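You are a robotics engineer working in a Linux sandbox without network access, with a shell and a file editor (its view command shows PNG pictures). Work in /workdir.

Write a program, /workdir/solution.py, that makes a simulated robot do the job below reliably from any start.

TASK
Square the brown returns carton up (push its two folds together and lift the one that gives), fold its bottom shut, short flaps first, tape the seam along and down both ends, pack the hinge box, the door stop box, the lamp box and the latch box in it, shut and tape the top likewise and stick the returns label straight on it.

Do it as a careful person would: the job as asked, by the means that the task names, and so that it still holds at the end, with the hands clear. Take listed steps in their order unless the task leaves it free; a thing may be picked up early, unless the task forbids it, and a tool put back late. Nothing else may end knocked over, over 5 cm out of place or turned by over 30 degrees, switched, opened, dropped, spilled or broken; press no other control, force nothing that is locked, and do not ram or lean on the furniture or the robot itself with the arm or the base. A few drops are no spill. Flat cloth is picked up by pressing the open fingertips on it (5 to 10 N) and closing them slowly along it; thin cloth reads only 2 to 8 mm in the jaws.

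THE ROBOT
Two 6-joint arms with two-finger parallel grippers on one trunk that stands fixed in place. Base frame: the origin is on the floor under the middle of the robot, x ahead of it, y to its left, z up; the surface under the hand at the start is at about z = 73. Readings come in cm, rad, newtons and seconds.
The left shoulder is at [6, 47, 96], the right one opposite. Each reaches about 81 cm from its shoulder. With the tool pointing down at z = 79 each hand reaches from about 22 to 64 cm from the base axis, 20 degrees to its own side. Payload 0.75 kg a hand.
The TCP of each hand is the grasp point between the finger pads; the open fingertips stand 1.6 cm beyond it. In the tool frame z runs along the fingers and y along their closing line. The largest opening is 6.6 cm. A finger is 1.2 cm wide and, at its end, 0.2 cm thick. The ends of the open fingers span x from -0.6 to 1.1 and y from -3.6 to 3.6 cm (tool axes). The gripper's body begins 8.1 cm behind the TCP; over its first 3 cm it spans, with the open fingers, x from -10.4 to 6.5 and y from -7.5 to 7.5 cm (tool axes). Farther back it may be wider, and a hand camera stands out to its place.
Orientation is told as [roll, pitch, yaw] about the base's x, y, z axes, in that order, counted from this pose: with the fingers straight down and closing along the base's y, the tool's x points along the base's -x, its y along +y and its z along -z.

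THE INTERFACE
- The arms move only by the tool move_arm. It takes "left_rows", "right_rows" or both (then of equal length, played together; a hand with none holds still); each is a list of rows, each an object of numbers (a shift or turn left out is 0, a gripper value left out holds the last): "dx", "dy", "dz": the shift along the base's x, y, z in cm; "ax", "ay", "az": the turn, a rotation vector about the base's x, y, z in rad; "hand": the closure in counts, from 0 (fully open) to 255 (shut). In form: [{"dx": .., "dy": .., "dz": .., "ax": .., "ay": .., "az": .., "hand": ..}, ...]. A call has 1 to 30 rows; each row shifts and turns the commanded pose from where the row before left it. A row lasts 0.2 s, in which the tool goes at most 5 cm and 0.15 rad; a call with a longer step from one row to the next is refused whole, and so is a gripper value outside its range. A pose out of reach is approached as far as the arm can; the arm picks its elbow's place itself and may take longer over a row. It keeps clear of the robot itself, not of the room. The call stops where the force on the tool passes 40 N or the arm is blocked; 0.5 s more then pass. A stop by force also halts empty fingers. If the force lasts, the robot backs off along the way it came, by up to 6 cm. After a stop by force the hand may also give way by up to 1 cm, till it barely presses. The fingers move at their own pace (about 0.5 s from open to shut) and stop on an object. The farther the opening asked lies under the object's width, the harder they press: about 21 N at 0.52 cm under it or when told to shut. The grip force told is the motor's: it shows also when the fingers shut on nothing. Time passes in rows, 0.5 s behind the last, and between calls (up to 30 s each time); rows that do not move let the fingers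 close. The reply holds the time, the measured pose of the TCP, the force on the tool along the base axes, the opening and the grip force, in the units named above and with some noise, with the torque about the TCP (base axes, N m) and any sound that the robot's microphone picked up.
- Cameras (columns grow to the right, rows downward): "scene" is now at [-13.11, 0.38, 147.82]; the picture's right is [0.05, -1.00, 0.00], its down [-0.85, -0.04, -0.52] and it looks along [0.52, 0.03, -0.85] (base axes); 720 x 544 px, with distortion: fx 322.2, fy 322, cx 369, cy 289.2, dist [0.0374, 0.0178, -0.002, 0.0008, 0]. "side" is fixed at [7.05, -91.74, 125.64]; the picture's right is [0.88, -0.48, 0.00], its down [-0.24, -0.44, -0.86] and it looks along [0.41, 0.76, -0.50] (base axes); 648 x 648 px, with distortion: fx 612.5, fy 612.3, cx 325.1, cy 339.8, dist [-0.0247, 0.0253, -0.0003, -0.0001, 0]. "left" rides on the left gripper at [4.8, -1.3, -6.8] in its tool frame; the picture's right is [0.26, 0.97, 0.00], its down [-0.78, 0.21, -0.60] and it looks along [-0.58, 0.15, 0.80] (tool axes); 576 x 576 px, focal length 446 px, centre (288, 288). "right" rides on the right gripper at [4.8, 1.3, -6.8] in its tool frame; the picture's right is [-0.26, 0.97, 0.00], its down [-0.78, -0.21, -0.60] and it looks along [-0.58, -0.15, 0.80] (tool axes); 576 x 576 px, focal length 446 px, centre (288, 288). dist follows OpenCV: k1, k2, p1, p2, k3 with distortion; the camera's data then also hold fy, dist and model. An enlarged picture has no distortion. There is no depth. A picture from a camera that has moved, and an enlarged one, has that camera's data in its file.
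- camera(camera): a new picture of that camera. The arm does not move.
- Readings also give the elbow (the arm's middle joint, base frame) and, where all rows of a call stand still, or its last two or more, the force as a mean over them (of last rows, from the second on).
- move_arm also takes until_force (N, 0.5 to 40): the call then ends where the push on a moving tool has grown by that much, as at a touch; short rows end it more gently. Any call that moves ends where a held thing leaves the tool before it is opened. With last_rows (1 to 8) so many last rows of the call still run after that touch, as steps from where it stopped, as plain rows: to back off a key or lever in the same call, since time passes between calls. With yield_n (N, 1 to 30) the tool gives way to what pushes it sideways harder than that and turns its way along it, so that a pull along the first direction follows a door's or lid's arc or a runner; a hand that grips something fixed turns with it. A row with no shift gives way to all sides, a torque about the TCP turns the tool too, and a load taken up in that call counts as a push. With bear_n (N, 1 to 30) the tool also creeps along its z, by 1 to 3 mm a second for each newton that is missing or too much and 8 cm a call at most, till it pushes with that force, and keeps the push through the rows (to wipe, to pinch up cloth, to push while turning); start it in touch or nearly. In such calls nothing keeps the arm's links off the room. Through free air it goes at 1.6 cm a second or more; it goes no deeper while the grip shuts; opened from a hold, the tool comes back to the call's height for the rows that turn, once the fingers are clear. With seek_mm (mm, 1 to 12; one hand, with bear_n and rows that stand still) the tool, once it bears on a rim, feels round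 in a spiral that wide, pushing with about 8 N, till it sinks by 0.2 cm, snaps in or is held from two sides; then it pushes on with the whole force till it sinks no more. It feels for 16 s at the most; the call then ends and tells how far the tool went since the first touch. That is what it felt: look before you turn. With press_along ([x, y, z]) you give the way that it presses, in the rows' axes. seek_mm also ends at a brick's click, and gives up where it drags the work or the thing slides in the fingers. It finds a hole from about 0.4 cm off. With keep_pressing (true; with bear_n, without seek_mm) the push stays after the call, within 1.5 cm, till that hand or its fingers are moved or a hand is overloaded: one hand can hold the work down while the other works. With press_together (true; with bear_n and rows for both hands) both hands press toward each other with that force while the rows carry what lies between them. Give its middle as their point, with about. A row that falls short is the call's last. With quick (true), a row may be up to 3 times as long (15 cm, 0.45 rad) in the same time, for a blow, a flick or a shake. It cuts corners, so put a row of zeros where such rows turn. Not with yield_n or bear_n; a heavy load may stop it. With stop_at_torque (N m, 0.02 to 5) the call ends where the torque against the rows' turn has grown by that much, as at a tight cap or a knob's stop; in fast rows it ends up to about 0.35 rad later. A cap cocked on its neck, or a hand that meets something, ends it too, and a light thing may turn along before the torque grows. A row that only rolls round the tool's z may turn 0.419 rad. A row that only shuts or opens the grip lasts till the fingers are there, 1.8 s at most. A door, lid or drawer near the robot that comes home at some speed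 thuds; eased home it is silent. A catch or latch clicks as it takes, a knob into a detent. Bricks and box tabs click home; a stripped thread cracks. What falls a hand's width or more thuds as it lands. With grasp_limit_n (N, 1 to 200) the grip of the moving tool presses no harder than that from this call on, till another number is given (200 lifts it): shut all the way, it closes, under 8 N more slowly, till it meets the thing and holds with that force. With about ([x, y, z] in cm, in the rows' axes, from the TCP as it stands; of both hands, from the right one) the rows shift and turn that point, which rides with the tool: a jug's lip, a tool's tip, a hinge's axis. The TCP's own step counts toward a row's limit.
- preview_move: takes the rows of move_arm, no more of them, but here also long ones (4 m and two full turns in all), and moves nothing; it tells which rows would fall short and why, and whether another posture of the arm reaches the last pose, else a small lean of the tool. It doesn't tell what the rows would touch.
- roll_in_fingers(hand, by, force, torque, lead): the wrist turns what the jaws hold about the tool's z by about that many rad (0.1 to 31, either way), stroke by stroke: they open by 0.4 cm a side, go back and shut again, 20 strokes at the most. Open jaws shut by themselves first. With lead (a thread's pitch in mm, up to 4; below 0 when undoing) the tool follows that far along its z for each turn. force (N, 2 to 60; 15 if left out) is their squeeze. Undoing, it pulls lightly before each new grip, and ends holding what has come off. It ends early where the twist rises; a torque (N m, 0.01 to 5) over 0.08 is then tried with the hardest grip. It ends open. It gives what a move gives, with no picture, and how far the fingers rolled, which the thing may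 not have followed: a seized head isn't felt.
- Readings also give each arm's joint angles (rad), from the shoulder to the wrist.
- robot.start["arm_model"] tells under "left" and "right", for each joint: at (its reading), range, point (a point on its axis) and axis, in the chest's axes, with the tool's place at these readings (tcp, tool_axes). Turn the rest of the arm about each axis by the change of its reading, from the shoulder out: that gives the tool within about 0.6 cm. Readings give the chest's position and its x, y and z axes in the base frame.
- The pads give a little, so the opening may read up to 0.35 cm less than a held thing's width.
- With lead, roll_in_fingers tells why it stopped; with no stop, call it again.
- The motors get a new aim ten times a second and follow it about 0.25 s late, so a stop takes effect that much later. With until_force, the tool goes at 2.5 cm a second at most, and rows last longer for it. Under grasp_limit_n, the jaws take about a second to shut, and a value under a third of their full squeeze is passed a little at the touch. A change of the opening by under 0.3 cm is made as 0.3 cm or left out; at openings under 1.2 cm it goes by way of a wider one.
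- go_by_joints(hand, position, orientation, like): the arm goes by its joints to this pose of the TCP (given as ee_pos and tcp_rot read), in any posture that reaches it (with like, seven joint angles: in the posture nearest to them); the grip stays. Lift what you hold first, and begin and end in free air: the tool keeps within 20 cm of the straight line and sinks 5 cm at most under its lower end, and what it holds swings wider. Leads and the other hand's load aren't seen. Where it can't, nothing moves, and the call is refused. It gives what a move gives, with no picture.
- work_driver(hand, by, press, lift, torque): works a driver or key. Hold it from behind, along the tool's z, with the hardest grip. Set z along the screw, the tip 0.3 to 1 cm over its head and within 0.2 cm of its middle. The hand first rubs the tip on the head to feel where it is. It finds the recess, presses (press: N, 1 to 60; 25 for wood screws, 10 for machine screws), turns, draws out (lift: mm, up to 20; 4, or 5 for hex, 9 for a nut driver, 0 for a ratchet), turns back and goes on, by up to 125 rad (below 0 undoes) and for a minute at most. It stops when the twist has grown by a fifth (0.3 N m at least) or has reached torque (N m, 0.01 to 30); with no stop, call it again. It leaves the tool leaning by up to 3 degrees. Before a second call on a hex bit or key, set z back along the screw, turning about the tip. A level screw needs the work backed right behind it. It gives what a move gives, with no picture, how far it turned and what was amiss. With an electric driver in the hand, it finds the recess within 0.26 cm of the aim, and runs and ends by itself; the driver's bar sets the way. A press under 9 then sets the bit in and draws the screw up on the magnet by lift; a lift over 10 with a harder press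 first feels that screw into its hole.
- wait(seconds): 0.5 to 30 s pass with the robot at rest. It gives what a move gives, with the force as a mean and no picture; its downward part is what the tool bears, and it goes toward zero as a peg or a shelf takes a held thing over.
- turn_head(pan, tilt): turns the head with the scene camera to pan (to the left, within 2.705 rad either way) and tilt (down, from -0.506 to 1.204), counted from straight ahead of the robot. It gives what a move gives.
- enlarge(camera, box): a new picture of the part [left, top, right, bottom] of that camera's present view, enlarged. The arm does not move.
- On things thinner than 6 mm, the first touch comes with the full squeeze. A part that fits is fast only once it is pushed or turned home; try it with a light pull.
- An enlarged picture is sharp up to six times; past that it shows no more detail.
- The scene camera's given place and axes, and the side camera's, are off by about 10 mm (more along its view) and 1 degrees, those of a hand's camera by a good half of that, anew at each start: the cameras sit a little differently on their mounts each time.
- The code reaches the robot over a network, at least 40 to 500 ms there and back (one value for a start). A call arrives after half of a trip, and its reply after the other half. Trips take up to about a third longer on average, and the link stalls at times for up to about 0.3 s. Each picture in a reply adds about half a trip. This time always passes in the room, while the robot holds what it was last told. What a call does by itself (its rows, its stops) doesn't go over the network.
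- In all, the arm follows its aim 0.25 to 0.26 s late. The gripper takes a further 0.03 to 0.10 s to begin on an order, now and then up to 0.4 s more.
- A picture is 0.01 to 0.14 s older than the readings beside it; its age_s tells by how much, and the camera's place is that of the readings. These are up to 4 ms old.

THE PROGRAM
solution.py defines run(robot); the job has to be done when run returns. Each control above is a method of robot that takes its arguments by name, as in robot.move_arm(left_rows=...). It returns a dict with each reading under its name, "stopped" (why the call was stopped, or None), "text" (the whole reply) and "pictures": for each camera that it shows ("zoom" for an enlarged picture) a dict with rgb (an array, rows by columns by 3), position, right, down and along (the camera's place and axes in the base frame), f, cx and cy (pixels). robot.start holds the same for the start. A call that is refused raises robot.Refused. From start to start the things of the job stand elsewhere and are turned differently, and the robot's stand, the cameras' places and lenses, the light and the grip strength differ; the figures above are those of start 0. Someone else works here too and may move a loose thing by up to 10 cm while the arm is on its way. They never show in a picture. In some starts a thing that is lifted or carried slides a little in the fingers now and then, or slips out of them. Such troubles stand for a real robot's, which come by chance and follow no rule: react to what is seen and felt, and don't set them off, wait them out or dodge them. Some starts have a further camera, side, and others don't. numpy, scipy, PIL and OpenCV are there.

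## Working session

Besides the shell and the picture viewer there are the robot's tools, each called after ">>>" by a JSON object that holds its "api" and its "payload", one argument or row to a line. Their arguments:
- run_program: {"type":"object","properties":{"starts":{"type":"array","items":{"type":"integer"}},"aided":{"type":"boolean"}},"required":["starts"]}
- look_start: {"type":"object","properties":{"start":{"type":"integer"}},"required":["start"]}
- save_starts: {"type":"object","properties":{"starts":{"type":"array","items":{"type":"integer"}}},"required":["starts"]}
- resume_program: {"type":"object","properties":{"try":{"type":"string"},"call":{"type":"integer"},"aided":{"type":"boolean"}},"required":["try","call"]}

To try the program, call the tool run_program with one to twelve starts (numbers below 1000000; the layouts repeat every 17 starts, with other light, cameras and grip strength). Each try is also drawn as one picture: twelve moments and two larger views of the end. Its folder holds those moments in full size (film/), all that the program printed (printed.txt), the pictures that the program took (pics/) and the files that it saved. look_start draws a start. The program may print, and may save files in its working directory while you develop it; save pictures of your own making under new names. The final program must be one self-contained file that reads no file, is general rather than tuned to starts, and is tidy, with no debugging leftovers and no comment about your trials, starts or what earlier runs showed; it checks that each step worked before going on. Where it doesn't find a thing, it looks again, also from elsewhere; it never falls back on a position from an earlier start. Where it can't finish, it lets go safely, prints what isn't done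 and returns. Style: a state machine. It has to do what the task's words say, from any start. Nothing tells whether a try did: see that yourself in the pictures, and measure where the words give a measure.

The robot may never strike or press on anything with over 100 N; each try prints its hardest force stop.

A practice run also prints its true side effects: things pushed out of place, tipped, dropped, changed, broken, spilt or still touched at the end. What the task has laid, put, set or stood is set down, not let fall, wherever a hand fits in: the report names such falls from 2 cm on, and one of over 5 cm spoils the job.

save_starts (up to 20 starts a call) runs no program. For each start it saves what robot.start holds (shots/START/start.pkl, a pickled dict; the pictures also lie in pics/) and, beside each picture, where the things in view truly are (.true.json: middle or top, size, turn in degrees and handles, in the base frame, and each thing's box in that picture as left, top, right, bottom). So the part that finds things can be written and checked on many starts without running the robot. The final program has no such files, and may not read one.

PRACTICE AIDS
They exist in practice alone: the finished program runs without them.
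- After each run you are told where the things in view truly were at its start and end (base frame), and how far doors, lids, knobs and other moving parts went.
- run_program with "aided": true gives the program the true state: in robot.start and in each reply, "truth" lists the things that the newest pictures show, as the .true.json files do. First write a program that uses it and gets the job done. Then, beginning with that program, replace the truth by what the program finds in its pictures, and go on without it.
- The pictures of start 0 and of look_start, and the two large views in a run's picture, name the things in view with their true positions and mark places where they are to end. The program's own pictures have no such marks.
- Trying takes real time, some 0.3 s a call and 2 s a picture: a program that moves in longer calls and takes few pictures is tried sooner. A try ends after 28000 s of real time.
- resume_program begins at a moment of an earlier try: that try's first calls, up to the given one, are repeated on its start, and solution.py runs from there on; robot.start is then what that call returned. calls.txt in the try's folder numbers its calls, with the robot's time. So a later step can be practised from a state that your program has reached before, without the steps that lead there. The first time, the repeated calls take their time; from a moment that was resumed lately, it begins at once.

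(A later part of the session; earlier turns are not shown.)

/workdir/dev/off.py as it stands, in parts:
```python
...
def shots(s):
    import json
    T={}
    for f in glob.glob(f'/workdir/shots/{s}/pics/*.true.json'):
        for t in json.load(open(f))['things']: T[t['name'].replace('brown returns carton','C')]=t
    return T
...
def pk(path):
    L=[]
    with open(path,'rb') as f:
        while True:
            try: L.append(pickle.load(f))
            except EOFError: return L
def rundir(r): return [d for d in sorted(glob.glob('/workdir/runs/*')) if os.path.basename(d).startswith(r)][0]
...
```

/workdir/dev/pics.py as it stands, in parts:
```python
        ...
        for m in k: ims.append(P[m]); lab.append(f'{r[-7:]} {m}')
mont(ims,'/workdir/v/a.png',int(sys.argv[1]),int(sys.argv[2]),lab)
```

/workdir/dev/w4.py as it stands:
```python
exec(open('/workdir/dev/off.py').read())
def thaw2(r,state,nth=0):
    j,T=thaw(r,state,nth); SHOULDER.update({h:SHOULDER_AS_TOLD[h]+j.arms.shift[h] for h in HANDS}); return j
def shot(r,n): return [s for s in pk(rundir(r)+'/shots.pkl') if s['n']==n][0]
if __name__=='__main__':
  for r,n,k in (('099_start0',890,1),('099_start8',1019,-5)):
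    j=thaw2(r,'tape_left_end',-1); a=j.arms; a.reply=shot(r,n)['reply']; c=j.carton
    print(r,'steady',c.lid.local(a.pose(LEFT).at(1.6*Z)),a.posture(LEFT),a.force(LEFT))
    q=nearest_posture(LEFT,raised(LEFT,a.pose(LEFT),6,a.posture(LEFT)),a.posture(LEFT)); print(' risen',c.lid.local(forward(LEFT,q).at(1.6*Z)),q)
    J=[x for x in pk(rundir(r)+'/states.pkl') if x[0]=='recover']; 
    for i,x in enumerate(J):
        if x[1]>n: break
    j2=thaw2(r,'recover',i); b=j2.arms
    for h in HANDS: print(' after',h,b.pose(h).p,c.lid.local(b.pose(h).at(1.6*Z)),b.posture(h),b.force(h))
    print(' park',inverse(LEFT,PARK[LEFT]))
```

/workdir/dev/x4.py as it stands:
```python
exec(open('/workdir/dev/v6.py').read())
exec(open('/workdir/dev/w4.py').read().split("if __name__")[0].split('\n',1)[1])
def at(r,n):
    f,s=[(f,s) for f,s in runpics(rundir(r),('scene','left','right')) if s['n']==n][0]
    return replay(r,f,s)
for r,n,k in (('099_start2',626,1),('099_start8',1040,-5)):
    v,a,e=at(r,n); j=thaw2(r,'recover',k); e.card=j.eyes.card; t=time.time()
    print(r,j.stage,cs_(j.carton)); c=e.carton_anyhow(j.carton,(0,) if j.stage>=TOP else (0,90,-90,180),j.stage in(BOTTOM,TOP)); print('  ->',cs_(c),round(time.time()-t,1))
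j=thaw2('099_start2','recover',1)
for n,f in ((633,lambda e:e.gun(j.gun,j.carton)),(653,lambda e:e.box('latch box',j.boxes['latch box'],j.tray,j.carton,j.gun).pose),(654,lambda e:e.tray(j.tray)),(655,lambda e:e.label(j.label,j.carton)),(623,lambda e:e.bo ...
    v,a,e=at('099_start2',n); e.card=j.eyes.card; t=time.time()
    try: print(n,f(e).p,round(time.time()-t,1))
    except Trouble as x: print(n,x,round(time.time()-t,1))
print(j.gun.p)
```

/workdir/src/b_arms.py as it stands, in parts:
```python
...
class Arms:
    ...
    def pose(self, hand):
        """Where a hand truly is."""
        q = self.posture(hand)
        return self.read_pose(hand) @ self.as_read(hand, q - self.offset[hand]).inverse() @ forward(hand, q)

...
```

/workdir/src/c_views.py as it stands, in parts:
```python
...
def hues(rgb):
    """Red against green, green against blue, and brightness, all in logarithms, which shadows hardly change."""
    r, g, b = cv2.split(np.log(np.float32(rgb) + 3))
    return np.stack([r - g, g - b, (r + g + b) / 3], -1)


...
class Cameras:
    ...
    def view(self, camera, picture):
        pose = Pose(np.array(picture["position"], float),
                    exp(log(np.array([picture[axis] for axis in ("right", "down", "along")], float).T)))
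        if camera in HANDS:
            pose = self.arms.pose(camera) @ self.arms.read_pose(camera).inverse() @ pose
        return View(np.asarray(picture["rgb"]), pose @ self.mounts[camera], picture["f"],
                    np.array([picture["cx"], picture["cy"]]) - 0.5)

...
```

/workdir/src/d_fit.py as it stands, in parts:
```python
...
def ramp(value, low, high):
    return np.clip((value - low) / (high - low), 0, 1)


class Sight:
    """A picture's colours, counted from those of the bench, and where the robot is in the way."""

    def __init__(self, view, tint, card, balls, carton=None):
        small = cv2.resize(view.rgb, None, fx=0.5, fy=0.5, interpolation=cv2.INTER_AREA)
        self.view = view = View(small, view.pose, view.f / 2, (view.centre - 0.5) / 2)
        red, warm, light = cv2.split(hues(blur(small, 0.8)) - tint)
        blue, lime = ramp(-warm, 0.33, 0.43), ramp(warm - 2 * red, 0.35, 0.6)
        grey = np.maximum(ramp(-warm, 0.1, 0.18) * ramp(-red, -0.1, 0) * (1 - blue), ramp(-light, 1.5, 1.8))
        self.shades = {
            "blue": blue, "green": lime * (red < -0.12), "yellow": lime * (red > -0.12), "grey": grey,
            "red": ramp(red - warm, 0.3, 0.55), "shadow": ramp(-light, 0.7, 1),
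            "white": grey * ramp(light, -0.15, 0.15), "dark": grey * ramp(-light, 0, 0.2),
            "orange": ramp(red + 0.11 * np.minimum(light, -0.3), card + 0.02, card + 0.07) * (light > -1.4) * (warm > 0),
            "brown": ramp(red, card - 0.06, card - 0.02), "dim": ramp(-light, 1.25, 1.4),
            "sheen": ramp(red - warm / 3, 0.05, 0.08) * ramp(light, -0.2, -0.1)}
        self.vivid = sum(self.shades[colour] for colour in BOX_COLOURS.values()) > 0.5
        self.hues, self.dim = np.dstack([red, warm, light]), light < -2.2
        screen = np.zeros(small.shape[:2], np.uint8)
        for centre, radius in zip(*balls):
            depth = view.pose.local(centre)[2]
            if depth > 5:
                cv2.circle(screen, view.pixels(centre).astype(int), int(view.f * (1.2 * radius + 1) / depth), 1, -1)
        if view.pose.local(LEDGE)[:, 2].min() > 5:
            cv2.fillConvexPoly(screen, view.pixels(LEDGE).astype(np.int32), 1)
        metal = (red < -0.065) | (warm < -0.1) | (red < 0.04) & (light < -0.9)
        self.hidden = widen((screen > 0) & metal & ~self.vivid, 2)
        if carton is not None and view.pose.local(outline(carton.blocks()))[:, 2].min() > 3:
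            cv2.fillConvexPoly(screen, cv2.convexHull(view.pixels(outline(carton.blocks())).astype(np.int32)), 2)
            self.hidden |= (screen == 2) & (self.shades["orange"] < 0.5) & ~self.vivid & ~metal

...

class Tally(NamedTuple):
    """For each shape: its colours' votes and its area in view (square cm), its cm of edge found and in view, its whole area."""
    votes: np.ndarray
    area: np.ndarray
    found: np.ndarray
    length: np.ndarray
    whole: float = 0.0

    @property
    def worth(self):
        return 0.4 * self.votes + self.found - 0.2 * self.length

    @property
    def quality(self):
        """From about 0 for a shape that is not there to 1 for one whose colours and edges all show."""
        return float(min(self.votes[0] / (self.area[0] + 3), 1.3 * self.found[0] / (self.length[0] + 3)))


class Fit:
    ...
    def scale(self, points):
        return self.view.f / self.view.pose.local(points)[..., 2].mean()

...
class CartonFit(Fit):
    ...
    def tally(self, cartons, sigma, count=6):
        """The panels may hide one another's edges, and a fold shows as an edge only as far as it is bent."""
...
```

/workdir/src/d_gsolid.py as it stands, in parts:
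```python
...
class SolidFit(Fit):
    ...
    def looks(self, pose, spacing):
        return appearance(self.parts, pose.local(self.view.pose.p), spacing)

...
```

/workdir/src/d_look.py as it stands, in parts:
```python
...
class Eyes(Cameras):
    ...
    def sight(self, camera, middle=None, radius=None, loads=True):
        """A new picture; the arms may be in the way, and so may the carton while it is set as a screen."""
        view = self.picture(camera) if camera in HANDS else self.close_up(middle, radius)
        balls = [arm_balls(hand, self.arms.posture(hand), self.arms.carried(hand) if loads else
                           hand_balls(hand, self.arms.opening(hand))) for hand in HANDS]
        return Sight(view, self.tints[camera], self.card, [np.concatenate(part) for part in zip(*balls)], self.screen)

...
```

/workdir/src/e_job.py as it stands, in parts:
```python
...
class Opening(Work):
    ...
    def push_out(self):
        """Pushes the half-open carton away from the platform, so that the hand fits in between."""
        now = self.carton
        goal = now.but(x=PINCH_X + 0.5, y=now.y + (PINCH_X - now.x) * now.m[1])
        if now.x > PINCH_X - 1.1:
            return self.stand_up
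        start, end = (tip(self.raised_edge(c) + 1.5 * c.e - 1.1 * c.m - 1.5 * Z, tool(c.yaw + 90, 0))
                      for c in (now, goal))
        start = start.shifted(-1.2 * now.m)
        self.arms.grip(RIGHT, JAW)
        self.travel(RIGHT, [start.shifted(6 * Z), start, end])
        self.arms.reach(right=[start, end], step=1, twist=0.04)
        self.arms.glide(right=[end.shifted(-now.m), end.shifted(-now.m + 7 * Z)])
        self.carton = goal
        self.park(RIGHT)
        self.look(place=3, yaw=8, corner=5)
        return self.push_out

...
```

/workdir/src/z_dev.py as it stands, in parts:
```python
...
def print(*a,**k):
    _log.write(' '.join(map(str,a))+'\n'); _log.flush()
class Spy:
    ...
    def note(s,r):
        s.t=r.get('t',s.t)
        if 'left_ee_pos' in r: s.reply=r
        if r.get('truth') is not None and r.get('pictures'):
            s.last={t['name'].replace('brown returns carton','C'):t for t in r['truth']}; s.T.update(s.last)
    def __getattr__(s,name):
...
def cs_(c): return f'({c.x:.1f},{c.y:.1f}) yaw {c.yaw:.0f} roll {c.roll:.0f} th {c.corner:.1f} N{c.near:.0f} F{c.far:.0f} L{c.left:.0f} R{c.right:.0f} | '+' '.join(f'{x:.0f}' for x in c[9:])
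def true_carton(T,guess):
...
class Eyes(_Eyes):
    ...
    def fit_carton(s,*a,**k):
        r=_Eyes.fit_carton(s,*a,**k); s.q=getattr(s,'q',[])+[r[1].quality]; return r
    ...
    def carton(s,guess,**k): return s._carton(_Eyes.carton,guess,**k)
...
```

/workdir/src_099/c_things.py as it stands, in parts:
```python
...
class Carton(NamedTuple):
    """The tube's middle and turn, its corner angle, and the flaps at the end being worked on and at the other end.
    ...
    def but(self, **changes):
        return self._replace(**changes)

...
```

```bash
cd /workdir; sed -n 95,189p src/d_look.py; cat dev/v6.py | cut -c1-200 | head -40; grep -n "def sample" -A6 src/c_views.py
```

```text
        if tally.quality < 0.2 or norm(pose.p - near.p) > 1.2:
            for guess, _, camera in self.candidates([TRAY_SOLID], BENCH, HALF_TURN, lambda places: norm(places - near.p) < 15):
                pose, tally = self.examine(TRAY_SOLID, guess, camera=camera)
                if tally.quality > PLAIN and tally.area[0] > 0.4 * tally.whole:
                    near = pose
                    break
            self.turn_head(*HEAD)
        return near

    def box(self, name, near, tray, carton, gun):
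        """A box on the bench or in the tray, but not in the carton or on the tape gun; it may have tipped over."""
        a, b, c = size = BOXES[name] if near is None else tuple(2 * near.half)
        sizes = [size] + ([] if near is None else [(max(a, c), min(a, c), b), (max(b, c), min(b, c), a)])
        foot = None if near is None else near.pose.shifted(-near.half[2] * Z)
        solids = [box_solid(name, size) for size in sizes]
        elsewhere = gun_blocks(gun) + [standing(Pose(level(carton.pose.p, BENCH), turn(Z, carton.yaw)), (LONG, WIDE, 9))]
        foot, solid = self.find(name, solids, BENCH + TRAY_FLOOR, FULL_TURN, foot,
                                lambda places: clearances(places + 2 * Z, elsewhere) > 1, carton, (0, 180))
        in_tray = tray is None or gap_between(foot.p + 0.5 * Z, [standing(tray, TRAY)]) < 0
        ray = foot.p - self.lens.pose.p
        foot = foot.shifted(ray / ray[2] * (BENCH + TRAY_FLOOR * in_tray - foot.p[2]))
        return standing(foot, sizes[[s is solid for s in solids].index(True)])

    def box_below(self, hand, name, box):
        """The box as a hand's camera sees it from close above, or None if it is not about there."""
        size = tuple(2 * box.half)
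        foot, tally = self.examine(box_solid(name, size), box.pose.shifted(-box.half[2] * Z), camera=hand)
        return standing(foot, size) if tally.quality > 0.25 else None

    def contents(self, carton):
        """The boxes that the right hand's camera sees in the open carton."""
        sight = self.sight(RIGHT)
        grid = np.moveaxis(np.mgrid[-11.5:12:0.5, -8:8.5:0.5, -2:-1][..., 0], 0, -1)
        pixels = sight.view.pixels(carton.pose.at(grid))
        return [name for name, colour in BOX_COLOURS.items() if sample(sight.shades[colour], pixels).sum() / 4 > 3]

    def fit_carton(self, sight, guess, place=2.0, yaw=5.0, corner=2.0, roll=0.0, flaps=8.0):
        flaps *= guess.corner > 18 or abs(guess.roll) < 45
        short = flaps * (min(guess.near, guess.far) < 35)
        doubts = np.array([place, place, yaw, roll, corner, flaps, flaps, short, short, 0, 0, 0, 0])
        return CartonFit(sight, self.rng).refine(guess, doubts)

    def carton(self, guess, **doubts):
        sight = self.sight("scene", guess.pose.p, 24)
        fits = [self.fit_carton(sight, guess, **doubts) for _ in range(2)]
        carton, tally = max(fits, key=lambda fit: fit[1].worth[0])
        if tally.quality < PLAIN:
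            raise Trouble("the carton does not stand as it should")
        return carton

    def find_flat_carton(self):
        """Finds the flat carton, and notes the hue of its card."""
        pose = self.find("carton", [FLAT_SOLID], BENCH, HALF_TURN)[0]
        sight = self.sight("scene", pose.p, 27)
        grid = np.moveaxis(np.mgrid[-16:17, -10:11, 0:1][..., 0], 0, -1)
        self.card = float(np.median(sample(sight.hues[..., 0], sight.view.pixels(pose.at(grid)))))
        return self.carton(Carton(*pose.p[:2], wrap(azimuth(pose.R[:, 0]) + 90, 180) - 90, **FLAT))

    def carton_anyhow(self, guess, rolls, may_spring):
        """The carton wherever it has got to, also if it has fallen over or its flaps have sprung back."""
        def best(sight, guesses):
            fits = [self.fit_carton(sight, c, 4, 15, 10 if may_spring else 2, 0, 25 * may_spring) for c in guesses]
            return max(fits, key=lambda fit: fit[1].worth[0] - 4 * unlikeliness(np.subtract(fit[0], guess)[3:9], 25))

        shapes = [guess.but(roll=roll) for roll in rolls]
        if may_spring:
            sprung = ((0, 0, 0), (0, 0, 50), (0, 55, 90), (55, 55, 90))
            shapes += [guess.but(roll=0, near=a, far=b, left=c, right=c) for a, b, c in sprung]
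        if guess.corner < 80:
            shapes += [guess.but(roll=90, corner=a, near=0, far=0) for a in (2, 15)]
        carton, tally = best(self.sight("scene", guess.pose.p, 27), shapes)
        for pose, *_ in self.candidates([HEAP_SOLID], BENCH, HALF_TURN) if tally.quality < 0.5 else ():
            place = Carton(*pose.p[:2], wrap(azimuth(pose.R[:, 0]) + 60, 180) - 60)
            turned = place.but(yaw=wrap(place.yaw + 150, 180) - 60)
            carton, tally = best(self.sight("scene", pose.p + 7 * Z, 27), [c.at_place_of(p) for c in shapes for p in (place, turned)])
            if tally.quality > 0.45:
                break
        self.turn_head(*HEAD)
        if tally.quality < 0.45:
            raise Trouble("the carton is nowhere to be seen")
        return carton

    def tape_shows(self, sight, carton, stations):
        """How far the colour at each station (s, z) of the seam differs from that of the card on both sides of it."""
        across = np.array([-1.5, -0.8, 0.8, 1.5, -6, -5, -4, 4, 5, 6])
        points = carton.lid.at([[(s, t, z) for t in across] for s, z in stations])
        seen = sample(blur(sight.hues, 1), sight.view.pixels(points))
        return norm((np.median(seen[:, :4], 1) - np.median(seen[:, 4:], 1)) * (1, 0.4, 0.1))

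    def taped_end(self, carton):
        return self.tape_shows(self.sight(RIGHT), carton, [(LONG / 2 + CARD, z) for z in (-1, -3, -5)]).min() > 0.045

    def taped_seam(self, carton):
        stations = [(-LONG / 2 - CARD, z) for z in (-1, -3, -5)] + [(s, CARD) for s in range(-11, 12, 2)]
        return self.tape_shows(self.sight("scene", carton.pose.p, 20), carton, stations).min() > 0.045
exec(open('/workdir/dev/v3.py').read())
np.set_printoptions(precision=2)
def replay(r,f,s,cache={}):
    "eyes whose every picture is this one"
    if r not in cache:
        P=[(f_,s_) for f_,s_ in runpics(rundir(r),('scene','left','right')) if s_['state']=='survey']
        cache[r]={c:bench_tint([calibrated(r,f_,s_)[0] for f_,s_ in P if s_['args']['camera']==c and (c!='scene' or s_['call']=='enlarge')][:8]) for c in('scene','left','right')}
    v,a,e=calibrated(r,f,s,_Eyes); e.tints=cache[r]; e.close_up=lambda *a:v; e.picture=lambda c:v; e.turn_head=lambda *a:0; e.lens=v; a.reply['t']=0
    return v,a,e
50:def sample(image, pixels):
51-    return cv2.remap(image, np.float32(pixels), None, cv2.INTER_LINEAR)
52-
53-
54-def bench_tint(views):
55-    """The hues of the bench's well-lit wood, as a camera renders them."""
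56-    grid, seen = np.moveaxis(np.mgrid[30:75, -55:55, BENCH:BENCH + 1][..., 0], 0, -1), []
```

```bash
cd /workdir; cat > dev/x5.py <<'E'
exec(open('/workdir/dev/x4.py').read().split("for r,n,k in")[0])
r='104_start26'; j=thaw2(r,'stand_up',0); print('card',j.eyes.card)
ims=[]
for n in (90,112,119):
    v,a,e=at(r,n); e.card=j.eyes.card; g=j.carton if n>100 else j.carton.but(corner=3,x=45,y=-18.8)
    T={t['name'].replace('brown returns carton','C'):t for t in shot(r,n)['truth']}; t,up=true_carton(T,g); print(n,'true',cs_(t),up)
    s=e.sight('scene',g.pose.p,24); c,ta=e.fit_carton(s,g,2,5,12); print(cs_(c),ta)
    print(' at truth',CartonFit(s,e.rng).tally(np.array(t)[None],FINE))
    im=s.view.rgb.copy(); b=np.uint8(255*s.shades['brown']); o=np.uint8(255*s.shades['orange'])
    ims.append(np.vstack([im,np.dstack([b,b-o,b-o])]))
    print(np.percentile(s.hues[...,0][100:140,120:200],[10,50,90]))
cv2.imwrite('/workdir/v/a.png',np.hstack([cv2.resize(i,(420,640)) for i in ims])[...,::-1])
E
python3 dev/x5.py
```

```text
card 0.1502426266670227
90 true (45.3,-18.7) yaw -91 roll 90 th 2.0 N0 F0 L0 R-0 | 0 0 0 0 0.05325956171559548
(45.1,-18.8) yaw -91 roll 90 th 3.1 N0 F0 L0 R0 | 0 0 0 0 Tally(votes=array([516.79]), area=array([907.24]), found=array([105.96]), length=array([192.09]), whole=0.0)
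 at truth Tally(votes=array([521.73]), area=array([903.65]), found=array([92.62]), length=array([187.75]), whole=0.0)
[0.13 0.16 0.18]
112 true (46.2,-17.9) yaw -89 roll 90 th 13.7 N0 F0 L0 R-0 | 0 0 0 0 -0.005025155146819838
(45.9,-17.8) yaw -89 roll 90 th 15.0 N0 F0 L0 R0 | 0 0 0 0 Tally(votes=array([312.43]), area=array([941.03]), found=array([117.51]), length=array([198.52]), whole=0.0)
 at truth Tally(votes=array([321.15]), area=array([934.83]), found=array([84.97]), length=array([198.45]), whole=0.0)
[0.1  0.15 0.15]
119 true (46.2,-17.9) yaw -89 roll 90 th 13.7 N0 F0 L0 R-0 | 0 0 0 0 -0.005025155146819838
(45.9,-17.8) yaw -89 roll 90 th 15.0 N0 F0 L0 R0 | 0 0 0 0 Tally(votes=array([312.53]), area=array([944.93]), found=array([112.87]), length=array([198.53]), whole=0.0)
 at truth Tally(votes=array([321.04]), area=array([940.7]), found=array([87.31]), length=array([198.45]), whole=0.0)
[0.1  0.14 0.15]
```

View /workdir/v/a.png

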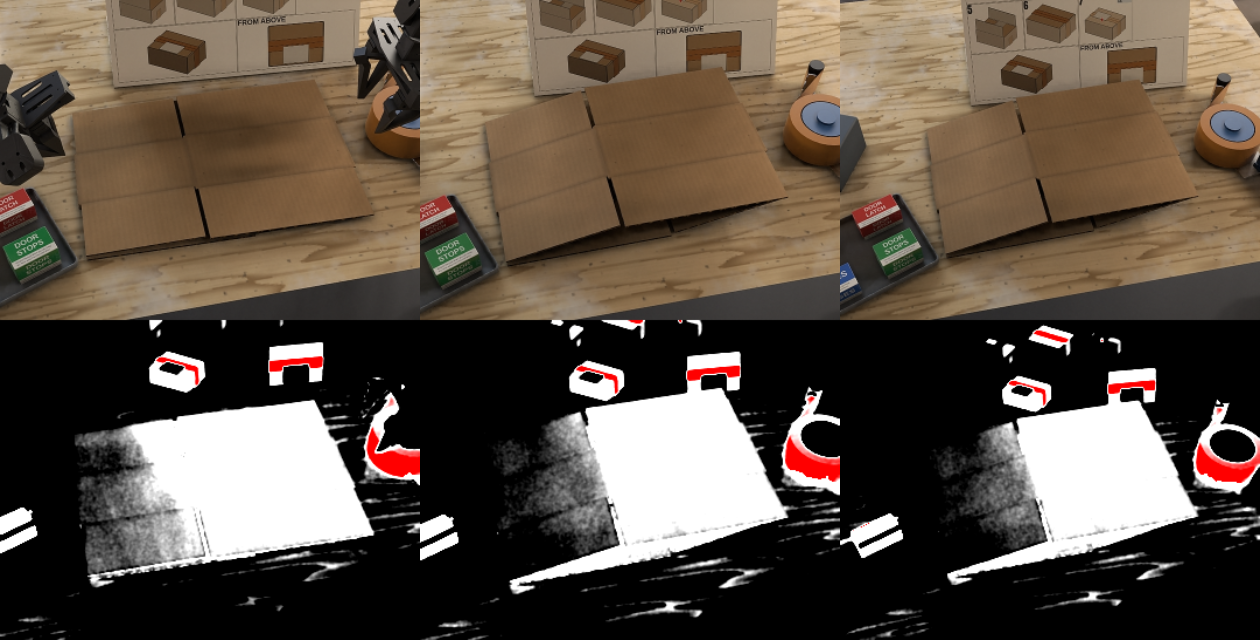

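```bash
cd /workdir; cat > dev/x6.py <<'E'
exec(open('/workdir/dev/x4.py').read().split("for r,n,k in")[0])
src=open('/workdir/src/d_fit.py').read()
S=src[src.index('class Sight'):src.index('class Tally')]
variants={'old':'ramp(red, card - 0.06, card - 0.02)','cap':'ramp(red - min(card, 0.11), -0.06, -0.02)','sheen':'ramp(red - min(card, 0.12) + 0.05 * np.clip(light + 0.4, 0, 0.5), -0.06, -0.02)'}
for st_ in (26,21,22,24,27,28,12,30,33,17,19,20):
    r=f'104_start{st_}'; L=pk(rundir(r)+'/looks.pkl'); out=[]
    j=thaw2(r,'open_up',0)
    for n,fn,g,k,card in [l for l in L if l[1]=='carton'][4::14][:6]:
        try: v,a,e=at(r,n)
        except IndexError: continue
        e.card=card; T={t['name'].replace('brown returns carton','C'):t for t in shot(r,n)['truth']}; t,up=true_carton(T,Carton(*g)); q=[]
        for name,x in variants.items():
            exec(S.replace('ramp(red, card - 0.06, card - 0.02)',x),globals())
            s=e.sight('scene',t.pose.p,24); F=CartonFit(s,e.rng); ta=F.tally(np.array(t)[None],FINE)
            tot=F.votes[...,0]; sure=F.votes[...,1]; sc=(2/F.scale(t.pose.p[None]))**2
            outside=((tot.sum()*sc-ta.votes[0])/(sure.sum()*sc-ta.area[0]))
            q.append((ta.votes[0]/ta.area[0],outside))
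        out.append(q)
    out=np.array(out); print(st_,round(card,3),'inside min',out[...,0].min(0),'mean',out[...,0].mean(0),'outside mean',out[...,1].mean(0))
E
time python3 dev/x6.py
```

```text
26 0.15 inside min [0.58 0.97 0.95] mean [0.58 0.97 0.95] outside mean [-0.85 -0.54 -0.58]
21 0.103 inside min [0.8  0.8  0.89] mean [0.89 0.89 0.92] outside mean [-0.8  -0.8  -0.75]
22 0.12 inside min [0.79 0.85 0.88] mean [0.88 0.92 0.92] outside mean [-0.71 -0.64 -0.67]
24 0.143 inside min [0.67 0.97 0.97] mean [0.86 0.98 0.97] outside mean [-0.78 -0.53 -0.55]
27 0.119 inside min [0.85 0.89 0.89] mean [0.89 0.93 0.91] outside mean [-0.83 -0.77 -0.8 ]
28 0.122 inside min [0.8  0.92 0.89] mean [0.9  0.95 0.93] outside mean [-0.71 -0.6  -0.64]
12 0.114 inside min [0.82 0.87 0.86] mean [0.89 0.92 0.92] outside mean [-0.84 -0.82 -0.81]
30 0.111 inside min [0.69 0.72 0.91] mean [0.86 0.87 0.93] outside mean [-0.72 -0.71 -0.69]
33 0.101 inside min [0.8  0.8  0.91] mean [0.9  0.9  0.94] outside mean [-0.68 -0.68 -0.6 ]
17 0.119 inside min [0.87 0.91 0.88] mean [0.9  0.94 0.91] outside mean [-0.78 -0.72 -0.74]
19 0.122 inside min [0.87 0.89 0.88] mean [0.93 0.95 0.94] outside mean [-0.8  -0.72 -0.75]
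20 0.135 inside min [0.82 0.95 0.93] mean [0.87 0.96 0.95] outside mean [-0.79 -0.62 -0.66]
real	1m7.892s
user	1m0.571s
sys	0m3.012s
```

```bash
cd /workdir; sed -n 45,141p src/d_gsolid.py; grep -n "def leeway" -B1 -A16 src/b_arms.py; grep -n "def room" -A18 src/b_arms.py
```

```text
def appearance(parts, eye, spacing):
    """What an eye sees of a thing, in the thing's frame: dashes along its edges, and evenly spread spots by colour."""
    starts, ends = (np.vstack(points) for points in zip(*(part.lines(eye) for part in parts)))
    counts = np.ceil(norm(ends - starts) / spacing).astype(int)
    steps = np.repeat((ends - starts) / counts[:, None], counts, 0)
    points = np.repeat(starts, counts, 0) + np.concatenate([np.arange(n) + 0.5 for n in counts])[:, None] * steps
    seen = np.min([part.distances(eye, unit(points - eye)) for part in parts], 0) > norm(points - eye) - 0.3
    screen = Pose(eye, axes(points.mean(0) - eye, Y))
    local, depth = screen.local(points), norm(points.mean(0) - eye)
    flat = local[:, :2] * depth / local[:, 2:]
    grid = np.meshgrid(*(np.arange(low + spacing / 2, high, spacing) for low, high in zip(flat.min(0), flat.max(0))), depth)
    rays = unit(np.stack(grid, -1).reshape(-1, 3) @ screen.R.T)
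    distances = np.array([part.distances(eye, rays) for part in parts])
    met = np.isfinite(distances.min(0))
    colours = np.array([part.colour for part in parts])[distances.argmin(0)[met]]
    spots = eye + rays[met] * distances.min(0)[met, None]
    return points[seen], steps[seen], {colour: spots[colours == colour] for colour in sorted(set(colours))}


class Solid(NamedTuple):
    """A rigid thing's parts, the colours that may lie on it or before it, and how finely it is sampled."""
    parts: list
    tolerated: tuple
    spacing: float

    @property
    def corners(self):
        return np.array([(*point, z) for part in self.parts for point in part.rim for z in (part.low, part.high)])


def box_solid(name, size):
    """A box; one that is not tipped over has a white band along one side of its top."""
    band = slab("white", (-size[0] / 2, size[0] / 2), (-size[1] / 2, -0.22 * size[1]), (size[2], size[2] + 0.02))
    return Solid([cuboid(BOX_COLOURS[name], size)] + [band] * (size == BOXES[name]), ("grey", "shadow", *BOX_COLOURS.values()), 0.5)


GUN_SOLID = Solid([drum("orange", ROLL, ROLL_RADIUS, (-2.4, 2.4)), drum("blue", ROLL, 3.65, (2.4, 2.45)),
                   drum("grey", ROLLER, ROLLER_RADIUS, (2.4, 2.6)), drum("orange", ROLLER, ROLLER_RADIUS, (-2.4, 2.4)),
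                   slab("blue", (-5.7, 7.1), (-0.8, 0.8), (-1.7, 1.55))], ("white", "sheen", "dim"), 0.7)
LABEL_SOLID = Solid([cuboid("white", (*LABEL, 0.05), 0, -0.05)], ("grey",), 0.6)
FEEDER_SOLID = Solid(LABEL_SOLID.parts + [cuboid("dark", FEEDER, LABEL_AHEAD, -0.05 - FEEDER[2])], ("grey", "blue"), 0.7)
TRAY_SOLID = Solid([cuboid("grey", TRAY)], tuple(BOX_COLOURS.values()), 1.0)
FLAT_SOLID = Solid([cuboid("brown", (LONG + WIDE, WALL[0] + 2 * FLAP, 2 * CARD))], (), 1.3)
HEAP_SOLID = Solid([cuboid("brown", (LONG, WIDE, 14))], ("orange", "white"), 1.5)


class SolidFit(Fit):
    def __init__(self, sight, solid, rng):
        (self.parts, tolerated, self.spacing), self.votes = solid, {}
        shades = {part.colour: sight.shades[part.colour] for part in self.parts}
        super().__init__(sight, sum(shades.values()) > 0.5, sight.hidden, rng)
        for colour, shade in shades.items():
            sure = ~sight.hidden * np.clip(1 - sum(sight.shades[c] for c in tolerated if c not in shades), shade, 1)
            self.votes[colour] = {sigma: blur(np.dstack([(2 * shade - 1) * sure, sure]), sigma) for sigma in SIGMAS}

    def looks(self, pose, spacing):
        return appearance(self.parts, pose.local(self.view.pose.p), spacing)

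    def cover(self, spots, places, turns, spacing, sigma):
        return sum(sample(self.votes[colour][sigma], self.view.pixels(places[:, None] + points @ np.swapaxes(turns, -1, -2))).sum(1)
                   for colour, points in spots.items()).T * spacing ** 2

    def tally(self, looks, places, turns, sigma):
        (points, steps, spots), into = looks, np.swapaxes(turns, -1, -2)
        return Tally(*self.cover(spots, places, turns, self.spacing, sigma),
                     *self.support(places[:, None] + points @ into, steps @ into, 1, sigma),
                     sum(map(len, spots.values())) * self.spacing ** 2)

    def search(self, height, yaws, plausible, count=3):
        """The best few poses, well apart, of the thing anywhere on the bench in the picture."""
        spacing, rated = 2 * self.spacing, []
        places = np.moveaxis(np.mgrid[20:75:spacing, -85:75:spacing, height:height + 1], 0, -1).reshape(-1, 3)
        places = places[self.view.shows(self.view.pixels(places)) & plausible(places)]
        for yaw in yaws if len(places) else ():
            spots = self.looks(Pose(places.mean(0), turn(Z, yaw)), spacing)[2]
            votes = self.cover(spots, places, turn(Z, yaw), spacing, COARSE)[0]
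            rated += [(votes[i], places[i], yaw) for i in np.argsort(-votes)[:8]]
        poses = []
        for _, place, yaw in sorted(rated, key=lambda r: -r[0]):
            if all(norm(place - p) > 3 or abs(wrap(yaw - a)) > 35 for p, a in poses):
                poses.append((place, yaw))
        return [Pose(place, turn(Z, yaw)) for place, yaw in poses[:count]]

    def refine(self, guess, doubts, pivot=np.zeros(3)):
        """The pose that fits best, shifted along and turned about the guess's axes, and its tally."""
        def poses(x):
            turns = guess.R @ exp(np.radians(x[:, 3:]))
            return guess.at(pivot + x[:, :3]) - turns @ pivot, turns

        best, doubts = np.zeros(6), np.array(doubts, float)
        for sigma, spread in zip(SIGMAS, (doubts, [0.4] * 3 + [2] * 3, [0.12] * 3 + [0.6] * 3)):
            pose = Pose(*(a[0] for a in poses(best[None])))
            looks = self.looks(pose, self.spacing)
            best = self.climb(lambda x, sigma: self.tally(looks, *poses(x), sigma).worth - 2 * unlikeliness(x, doubts),
                              best, np.minimum(doubts, spread), [sigma] * 7, 100)
        return Pose(*(a[0] for a in poses(best[None]))), self.tally(looks, *poses(best[None]), FINE)
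80-
81:    def leeway(self, hand, poses):
82-        """How far the joints stay from their ends, and the wrist from being straight, on the way through the poses."""
83-        ways = [follow(hand, q, poses[1:]) for q in inverse(hand, poses[0])]
84-        return max((min(joint_room(way).min(), abs(way[:, 4]).min()) for way in ways if way is not None), default=-1)
85-
86-    def call(self, name, **arguments):
87-        try:
88-            self.reply = getattr(self.robot, name)(**arguments)
89-        except self.robot.Refused as refusal:
90-            raise Refusal(f"{name} was refused: {refusal}")
91-        self.sounds += " ".join(line for line in self.reply["text"].splitlines() if line.startswith("heard"))
92-        return self.reply["stopped"] or ("out of reach" if "out of reach" in self.reply["text"] else None)
93-
94-    def heard(self):
95-        """The sounds since this was last asked."""
96-        sounds, self.sounds = self.sounds, ""
97-        return sounds
75:    def room(self, hand, poses, blocks, opening=JAW, other=None):
76-        """How well a hand can go through the poses: its least gap, or less where a joint comes near its end."""
77-        space = Space(hand, self.carried(hand, opening), FURNITURE + list(blocks), other)
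78-        ways = [follow(hand, q, poses[1:]) for q in inverse(hand, poses[0])]
79-        return max((min(space.room(way), 12 * joint_room(way).min()) for way in ways if way is not None), default=-99)
80-
81-    def leeway(self, hand, poses):
82-        """How far the joints stay from their ends, and the wrist from being straight, on the way through the poses."""
83-        ways = [follow(hand, q, poses[1:]) for q in inverse(hand, poses[0])]
84-        return max((min(joint_room(way).min(), abs(way[:, 4]).min()) for way in ways if way is not None), default=-1)
85-
86-    def call(self, name, **arguments):
87-        try:
88-            self.reply = getattr(self.robot, name)(**arguments)
89-        except self.robot.Refused as refusal:
90-            raise Refusal(f"{name} was refused: {refusal}")
91-        self.sounds += " ".join(line for line in self.reply["text"].splitlines() if line.startswith("heard"))
92-        return self.reply["stopped"] or ("out of reach" if "out of reach" in self.reply["text"] else None)
93-
```

```bash
cd /workdir; grep -a '^ ~\|heard\|^==\|^tape' runs/106_start22/log.txt | sed 's/  */ /g' | cut -c1-150; grep -a '^ ~\|heard\|^==\|^tape' runs/105_start22/log.txt | sed 's/  */ /g' | cut -c1-150; sed -n 99,215p src/b_arms.py
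```

```text
== tape_right_end n=338 t=529.9
 ~341 C(37.1,-21.8,-63,0.1) true [18.9 2.4 1.5] est [18.3 1.7 1.6] goal [18.4 1.7 1.6] lean 49 ax [-38. -37. 20.] F [-5. -5. -7.]
 ~345 C(37.1,-21.8,-63,0.1) true [17.7 0.4 -2.1] est [17.6 -0.2 -2.1] goal [17.6 0. -2. ] lean 70 ax [ 0. -57. -3.] F [-5. -6. -7.]
 ~350 C(37.1,-21.8,-63,0.1) true [16.8 0.5 -3.6] est [16.6 0.2 -3.4] goal [16.6 0. -3.5] lean 70 ax [ -1. -57. -0.] F [ 1. 1. -1.]
 ~354 C(37.1,-21.8,-63,0.1) true [15. 0.3 -3.4] est [15.1 0.1 -3.4] goal [15. 0. -3.5] lean 69 ax [ 0. -57. 0.] F [ 5. 6. -2.]
 ~357 C(36.8,-21.5,-63,0.2) true [13.5 0.3 -6.1] est [13. 0. -5.7] goal [12.9 0. -5.8] lean 70 ax [ -0. -57. 1.] F [ 3. 0. -1.]
 ~360 C(36.6,-21.3,-63,0.3) true [13.6 0.5 -6.3] est [12.6 0.1 -5.7] goal [12.3 0. -5.8] lean 70 ax [ -1. -57. 1.] F [ 5. 1. -1.]
 ~363 C(36.4,-21.1,-63,0.3) true [13.7 0.5 -6.3] est [12.3 0. -5.6] goal [11.7 0. -5.8] lean 71 ax [ 1. -57. 0.] F [6. 1. 0.]
 ~366 C(36.4,-21.0,-63,0.3) true [13.7 0.4 -6.7] est [12. 0.1 -5.8] goal [11.1 0. -5.8] lean 72 ax [ -1. -57. 1.] F [ 6. 1. -1.]
 ~369 C(36.3,-21.0,-63,0.3) true [13.8 0.7 -6.8] est [11.7 0.1 -5.7] goal [10.5 0. -5.8] lean 74 ax [ -1. -57. 1.] F [ 6. 1. -0.]
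 ~372 C(36.3,-21.0,-63,0.3) true [13.7 0.5 -7.1] est [11.2 -0. -5.8] goal [ 9.9 0. -5.8] lean 75 ax [ -2. -57. 1.] F [8. 0. 0.]
tape_right_end: the tape has not caught on the wall
== recover n=373 t=567.5
== tape_right_end n=338 t=529.9
 ! 346 545.3 ['heard: rip']
 ! 349 558.1 ['heard: rip']
 ! 355 566.0 ['heard: snap, rip']
 ! 357 569.5 ['heard: rip']
 ! 359 572.5 ['heard: rip']
== tape_left_end n=361 t=572.5
    def take_stock(self, hand):
        """Starts afresh from where the hand stands, after a move that the robot ended or steered."""
        self.aim[hand], self.goal[hand] = self.read_pose(hand), Push(self.pose(hand))
        self.bias[hand] = np.zeros(3)

    def commanded(self, hand, q, drift, push):
        """The posture to command so that the arm stands at q, having moved that way, and pushes."""
        weight = weight_torques(hand, q)
        middle, load = self.weight[hand]
        torques = (joint_torques(hand, q, push.pose.p if push.point is None else push.point, push.force)
                   + joint_torques(hand, q, push.pose.at(middle), load * Z))
        return q - self.offset[hand] - SAG * weight + drift * (FRICTION + LOAD_FRICTION * abs(weight)) + torques / STIFFNESS

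    def commands(self, hand, pushes):
        q = nearest_posture(hand, self.goal[hand].pose, self.posture(hand))
        q, drift, out = self.posture(hand) if q is None else q, self.drift[hand], []
        for push in pushes:
            last, q = q, nearest_posture(hand, push.pose, q)
            if q is None or joint_room(q) < -0.03 and abs(q[4]) > 0.35:
                raise Trouble(f"the {hand} arm can't reach {push.pose.p.round()}")
            drift = np.clip(drift + (q - last) / 0.003, -1, 1)
            command = self.commanded(hand, q, drift, push)
            command[2] = max(command[2], 0.3)
            out.append(self.as_read(hand, command).shifted(self.bias[hand]))
        return out, drift

    def move(self, left=None, right=None, step=2.0, twist=0.09, grip=None, rest=0, **options):
        """Moves the hands in step along straight ways through poses or pushes; tells why it ended early."""
        ways = {h: [w] if isinstance(w, tuple) else list(w) for h, w in zip(HANDS, (left, right)) if w is not None}
        count = max(map(len, ways.values()))
        last, fine = {h: self.goal[h] for h in ways}, {h: [] for h in ways}
        for i in range(count):
            goals = {h: w[min(i, len(w) - 1)] for h, w in ways.items()}
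            goals = {h: g if isinstance(g, Push) else Push(g) for h, g in goals.items()}
            n = max(max(steps_needed(last[h].pose, g.pose, step, twist), int(norm(g.force - last[h].force) / 4))
                    for h, g in goals.items())
            for h, g in goals.items():
                for share in np.arange(1, n + 1) / n:
                    pose = last[h].pose.toward(g.pose, share)
                    point = None if g.point is None else pose.at(g.pose.local(g.point))
                    fine[h].append(Push(pose, last[h].force + share * (g.force - last[h].force), point))
            last = goals
        planned = {h: self.commands(h, fine[h] + fine[h][-1:] * rest) for h in ways}
        for h in ways:
            self.goal[h], self.drift[h] = last[h], planned[h][1]
        return self.send({h: planned[h][0] for h in ways}, grip or {}, options)

    def send(self, aims, grip, options):
        rows = {h: [] for h in aims}
        for i in range(len(next(iter(aims.values())))):
            n = max(steps_needed(self.aim[h], aims[h][i], 4.5, 0.14) for h in aims)
            for h in aims:
                old, self.aim[h] = self.aim[h], aims[h][i]
                values = np.r_[self.aim[h].p - old.p, log(self.aim[h].R @ old.R.T)] / n
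                rows[h] += [row(values, grip.get(h))] * n
        for i in range(0, len(rows[h]), 30):
            stop = self.call("move_arm", **{h + "_rows": r[i:i + 30] for h, r in rows.items()}, **options)
            if stop or "bear_n" in options:
                for h in aims:
                    self.take_stock(h)
            if stop:
                return stop
        return None

    def glide(self, left=None, right=None, **options):
        """Like move, for ways on which nothing should stop the hands."""
        stop = self.move(left, right, **options)
        if stop:
            raise Trouble(f"a move ended early: {stop}")

    def error(self, hand):
        """How far the TCP, or the point that pushes, still has to go."""
        pose, _, point = self.goal[hand]
        local = np.zeros(3) if point is None else pose.local(point)
        return pose.at(local) - self.pose(hand).at(local)

    def steer(self, hand, across):
        """Makes up, from the next move on, for what the hand is off in one direction."""
        self.bias[hand] = self.bias[hand] + 0.7 * np.clip(self.error(hand) @ across, -0.8, 0.8) * across

    def settle(self, *hands, tolerance=0.25, tries=2, limit=2.0, free=None):
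        """Corrects what is left between the hands and their goals, except along the free direction."""
        for _ in range(tries):
            off = {h: self.error(h) if free is None else self.error(h) - free * (self.error(h) @ free) for h in hands}
            off = {h: e for h, e in off.items() if norm(e) > tolerance}
            if not off:
                break
            for h, e in off.items():
                bias = self.bias[h] + e
                self.bias[h] = bias * min(1, limit / norm(bias))
            self.glide(**{h: self.goal[h] for h in off})

    def reach(self, left=None, right=None, tolerance=0.25, **options):
        self.glide(left, right, **options)
        self.settle(*(h for h, way in zip(HANDS, (left, right)) if way is not None), tolerance=tolerance)

    def press(self, hand, pose, force, point=None, within=2.0):
        """Pushes on from a pose till the hand bears with the force; gives the pose at which it does."""
        way, gone = unit(force), 0.0
        for _ in range(8):
            self.glide(**{hand: Push(pose.shifted(gone * way), force, None if point is None else point + gone * way)}, step=0.5)
            ahead = -self.error(hand) @ way
            gone += ahead
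            if abs(ahead) < 0.12:
                return pose.shifted(gone * way)
            if gone > within:
                break
        raise Trouble(f"the {hand} hand finds nothing to press on")

    def track(self, hand, pushes, tolerance=0.5, tries=2, limit=2.5):
        """Goes through pushes one by one, and pushes harder or less where the hand stays off them."""
        for push in pushes:
            self.glide(**{hand: push}, step=1.5)
            self.settle(hand, tolerance=tolerance, tries=tries, limit=limit)

    def rise(self, hand, by):
        self.glide(**{hand: raised(hand, self.pose(hand), by, self.posture(hand))})
```

```bash
cd /workdir; python3 - <<'E'
__name__='x'; exec(open('/workdir/dev/w4.py').read())
S=pk(rundir('104_start21')+'/shots.pkl'); s=[x for x in S if x['state']=='check_tape'][0]
for t in s['truth']:
    if 'tape' in t['name'] or 'right' in t['name'] or t['name']=='brown returns carton': print({k:v for k,v in t.items() if k!='box'})
E
sed -n 1,30p runs/106_start22/printed.txt | cut -c1-200; ls runs/106_start22; grep -n "^ROLL\|^GUN_\|^CARD\|^LONG\|ROLLER" src/c_things.py src/a_base.py | cut -c1-200
```

```text
{'name': 'brown returns carton', 'centre': [29.7, -27.3, 86.6], 'size': [24.0, 10.1, 0.4], 'yaw': -59.0, 'tilt': 90, 'foot_top_z': [81.6, 91.7]}
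{'name': 'brown returns carton right bottom flap', 'centre': [41.0, -29.4, 91.3], 'handles': [[36.8, -28.0, 91.3]], 'moves': 'turns', 'axis': [-0.84, -0.55, 0.0], 'pivot': [43.3, -33.0, 91.3], 'now': 90.0, 'shut_open': [90.0, 0.0]}
{'name': 'brown returns carton right wall', 'centre': [43.3, -33.0, 86.6], 'moves': 'turns', 'axis': [0.0, 0.0, 1.0], 'pivot': [36.1, -37.5, 86.6], 'now': 92.0, 'shut_open': [90.0, 0.0]}
{'name': 'blue tape gun', 'centre': [44.5, -59.9, 75.9], 'size': [30.7, 12.5, 5.8], 'yaw': 0.0, 'tilt': 0, 'foot_top_z': [73.0, 78.8], 'handles': [[35.2, -61.7, 75.9]]}
calls.txt
film
film.png
log.txt
looks.pkl
pics
printed.txt
shots.pkl
solution.py
states.pkl
src/c_things.py:5:LONG, WIDE, FLAP, CARD, SPREAD = 24.0, 17.0, 8.5, 0.35, 12.5
src/c_things.py:112:GUN_HEIGHT, GUN_WEIGHT, GUN_MIDDLE = 2.9, 4.0, np.array([11.5, 1.8, 0])
src/c_things.py:113:ROLL, ROLL_RADIUS = np.array([13.1, 2.8, 0]), 5.4
src/c_things.py:114:ROLLER, ROLLER_RADIUS = np.array([23.5, -3.3, 0]), 1.2
src/c_things.py:115:GUN_BALLS = np.array([(-4.5, 0, 0, 1.9), (-1.5, 0, 0, 1.9), (*ROLL, 5.9), (19.5, -1, 0, 3), (22.8, -2.4, 1.4, 2),
```

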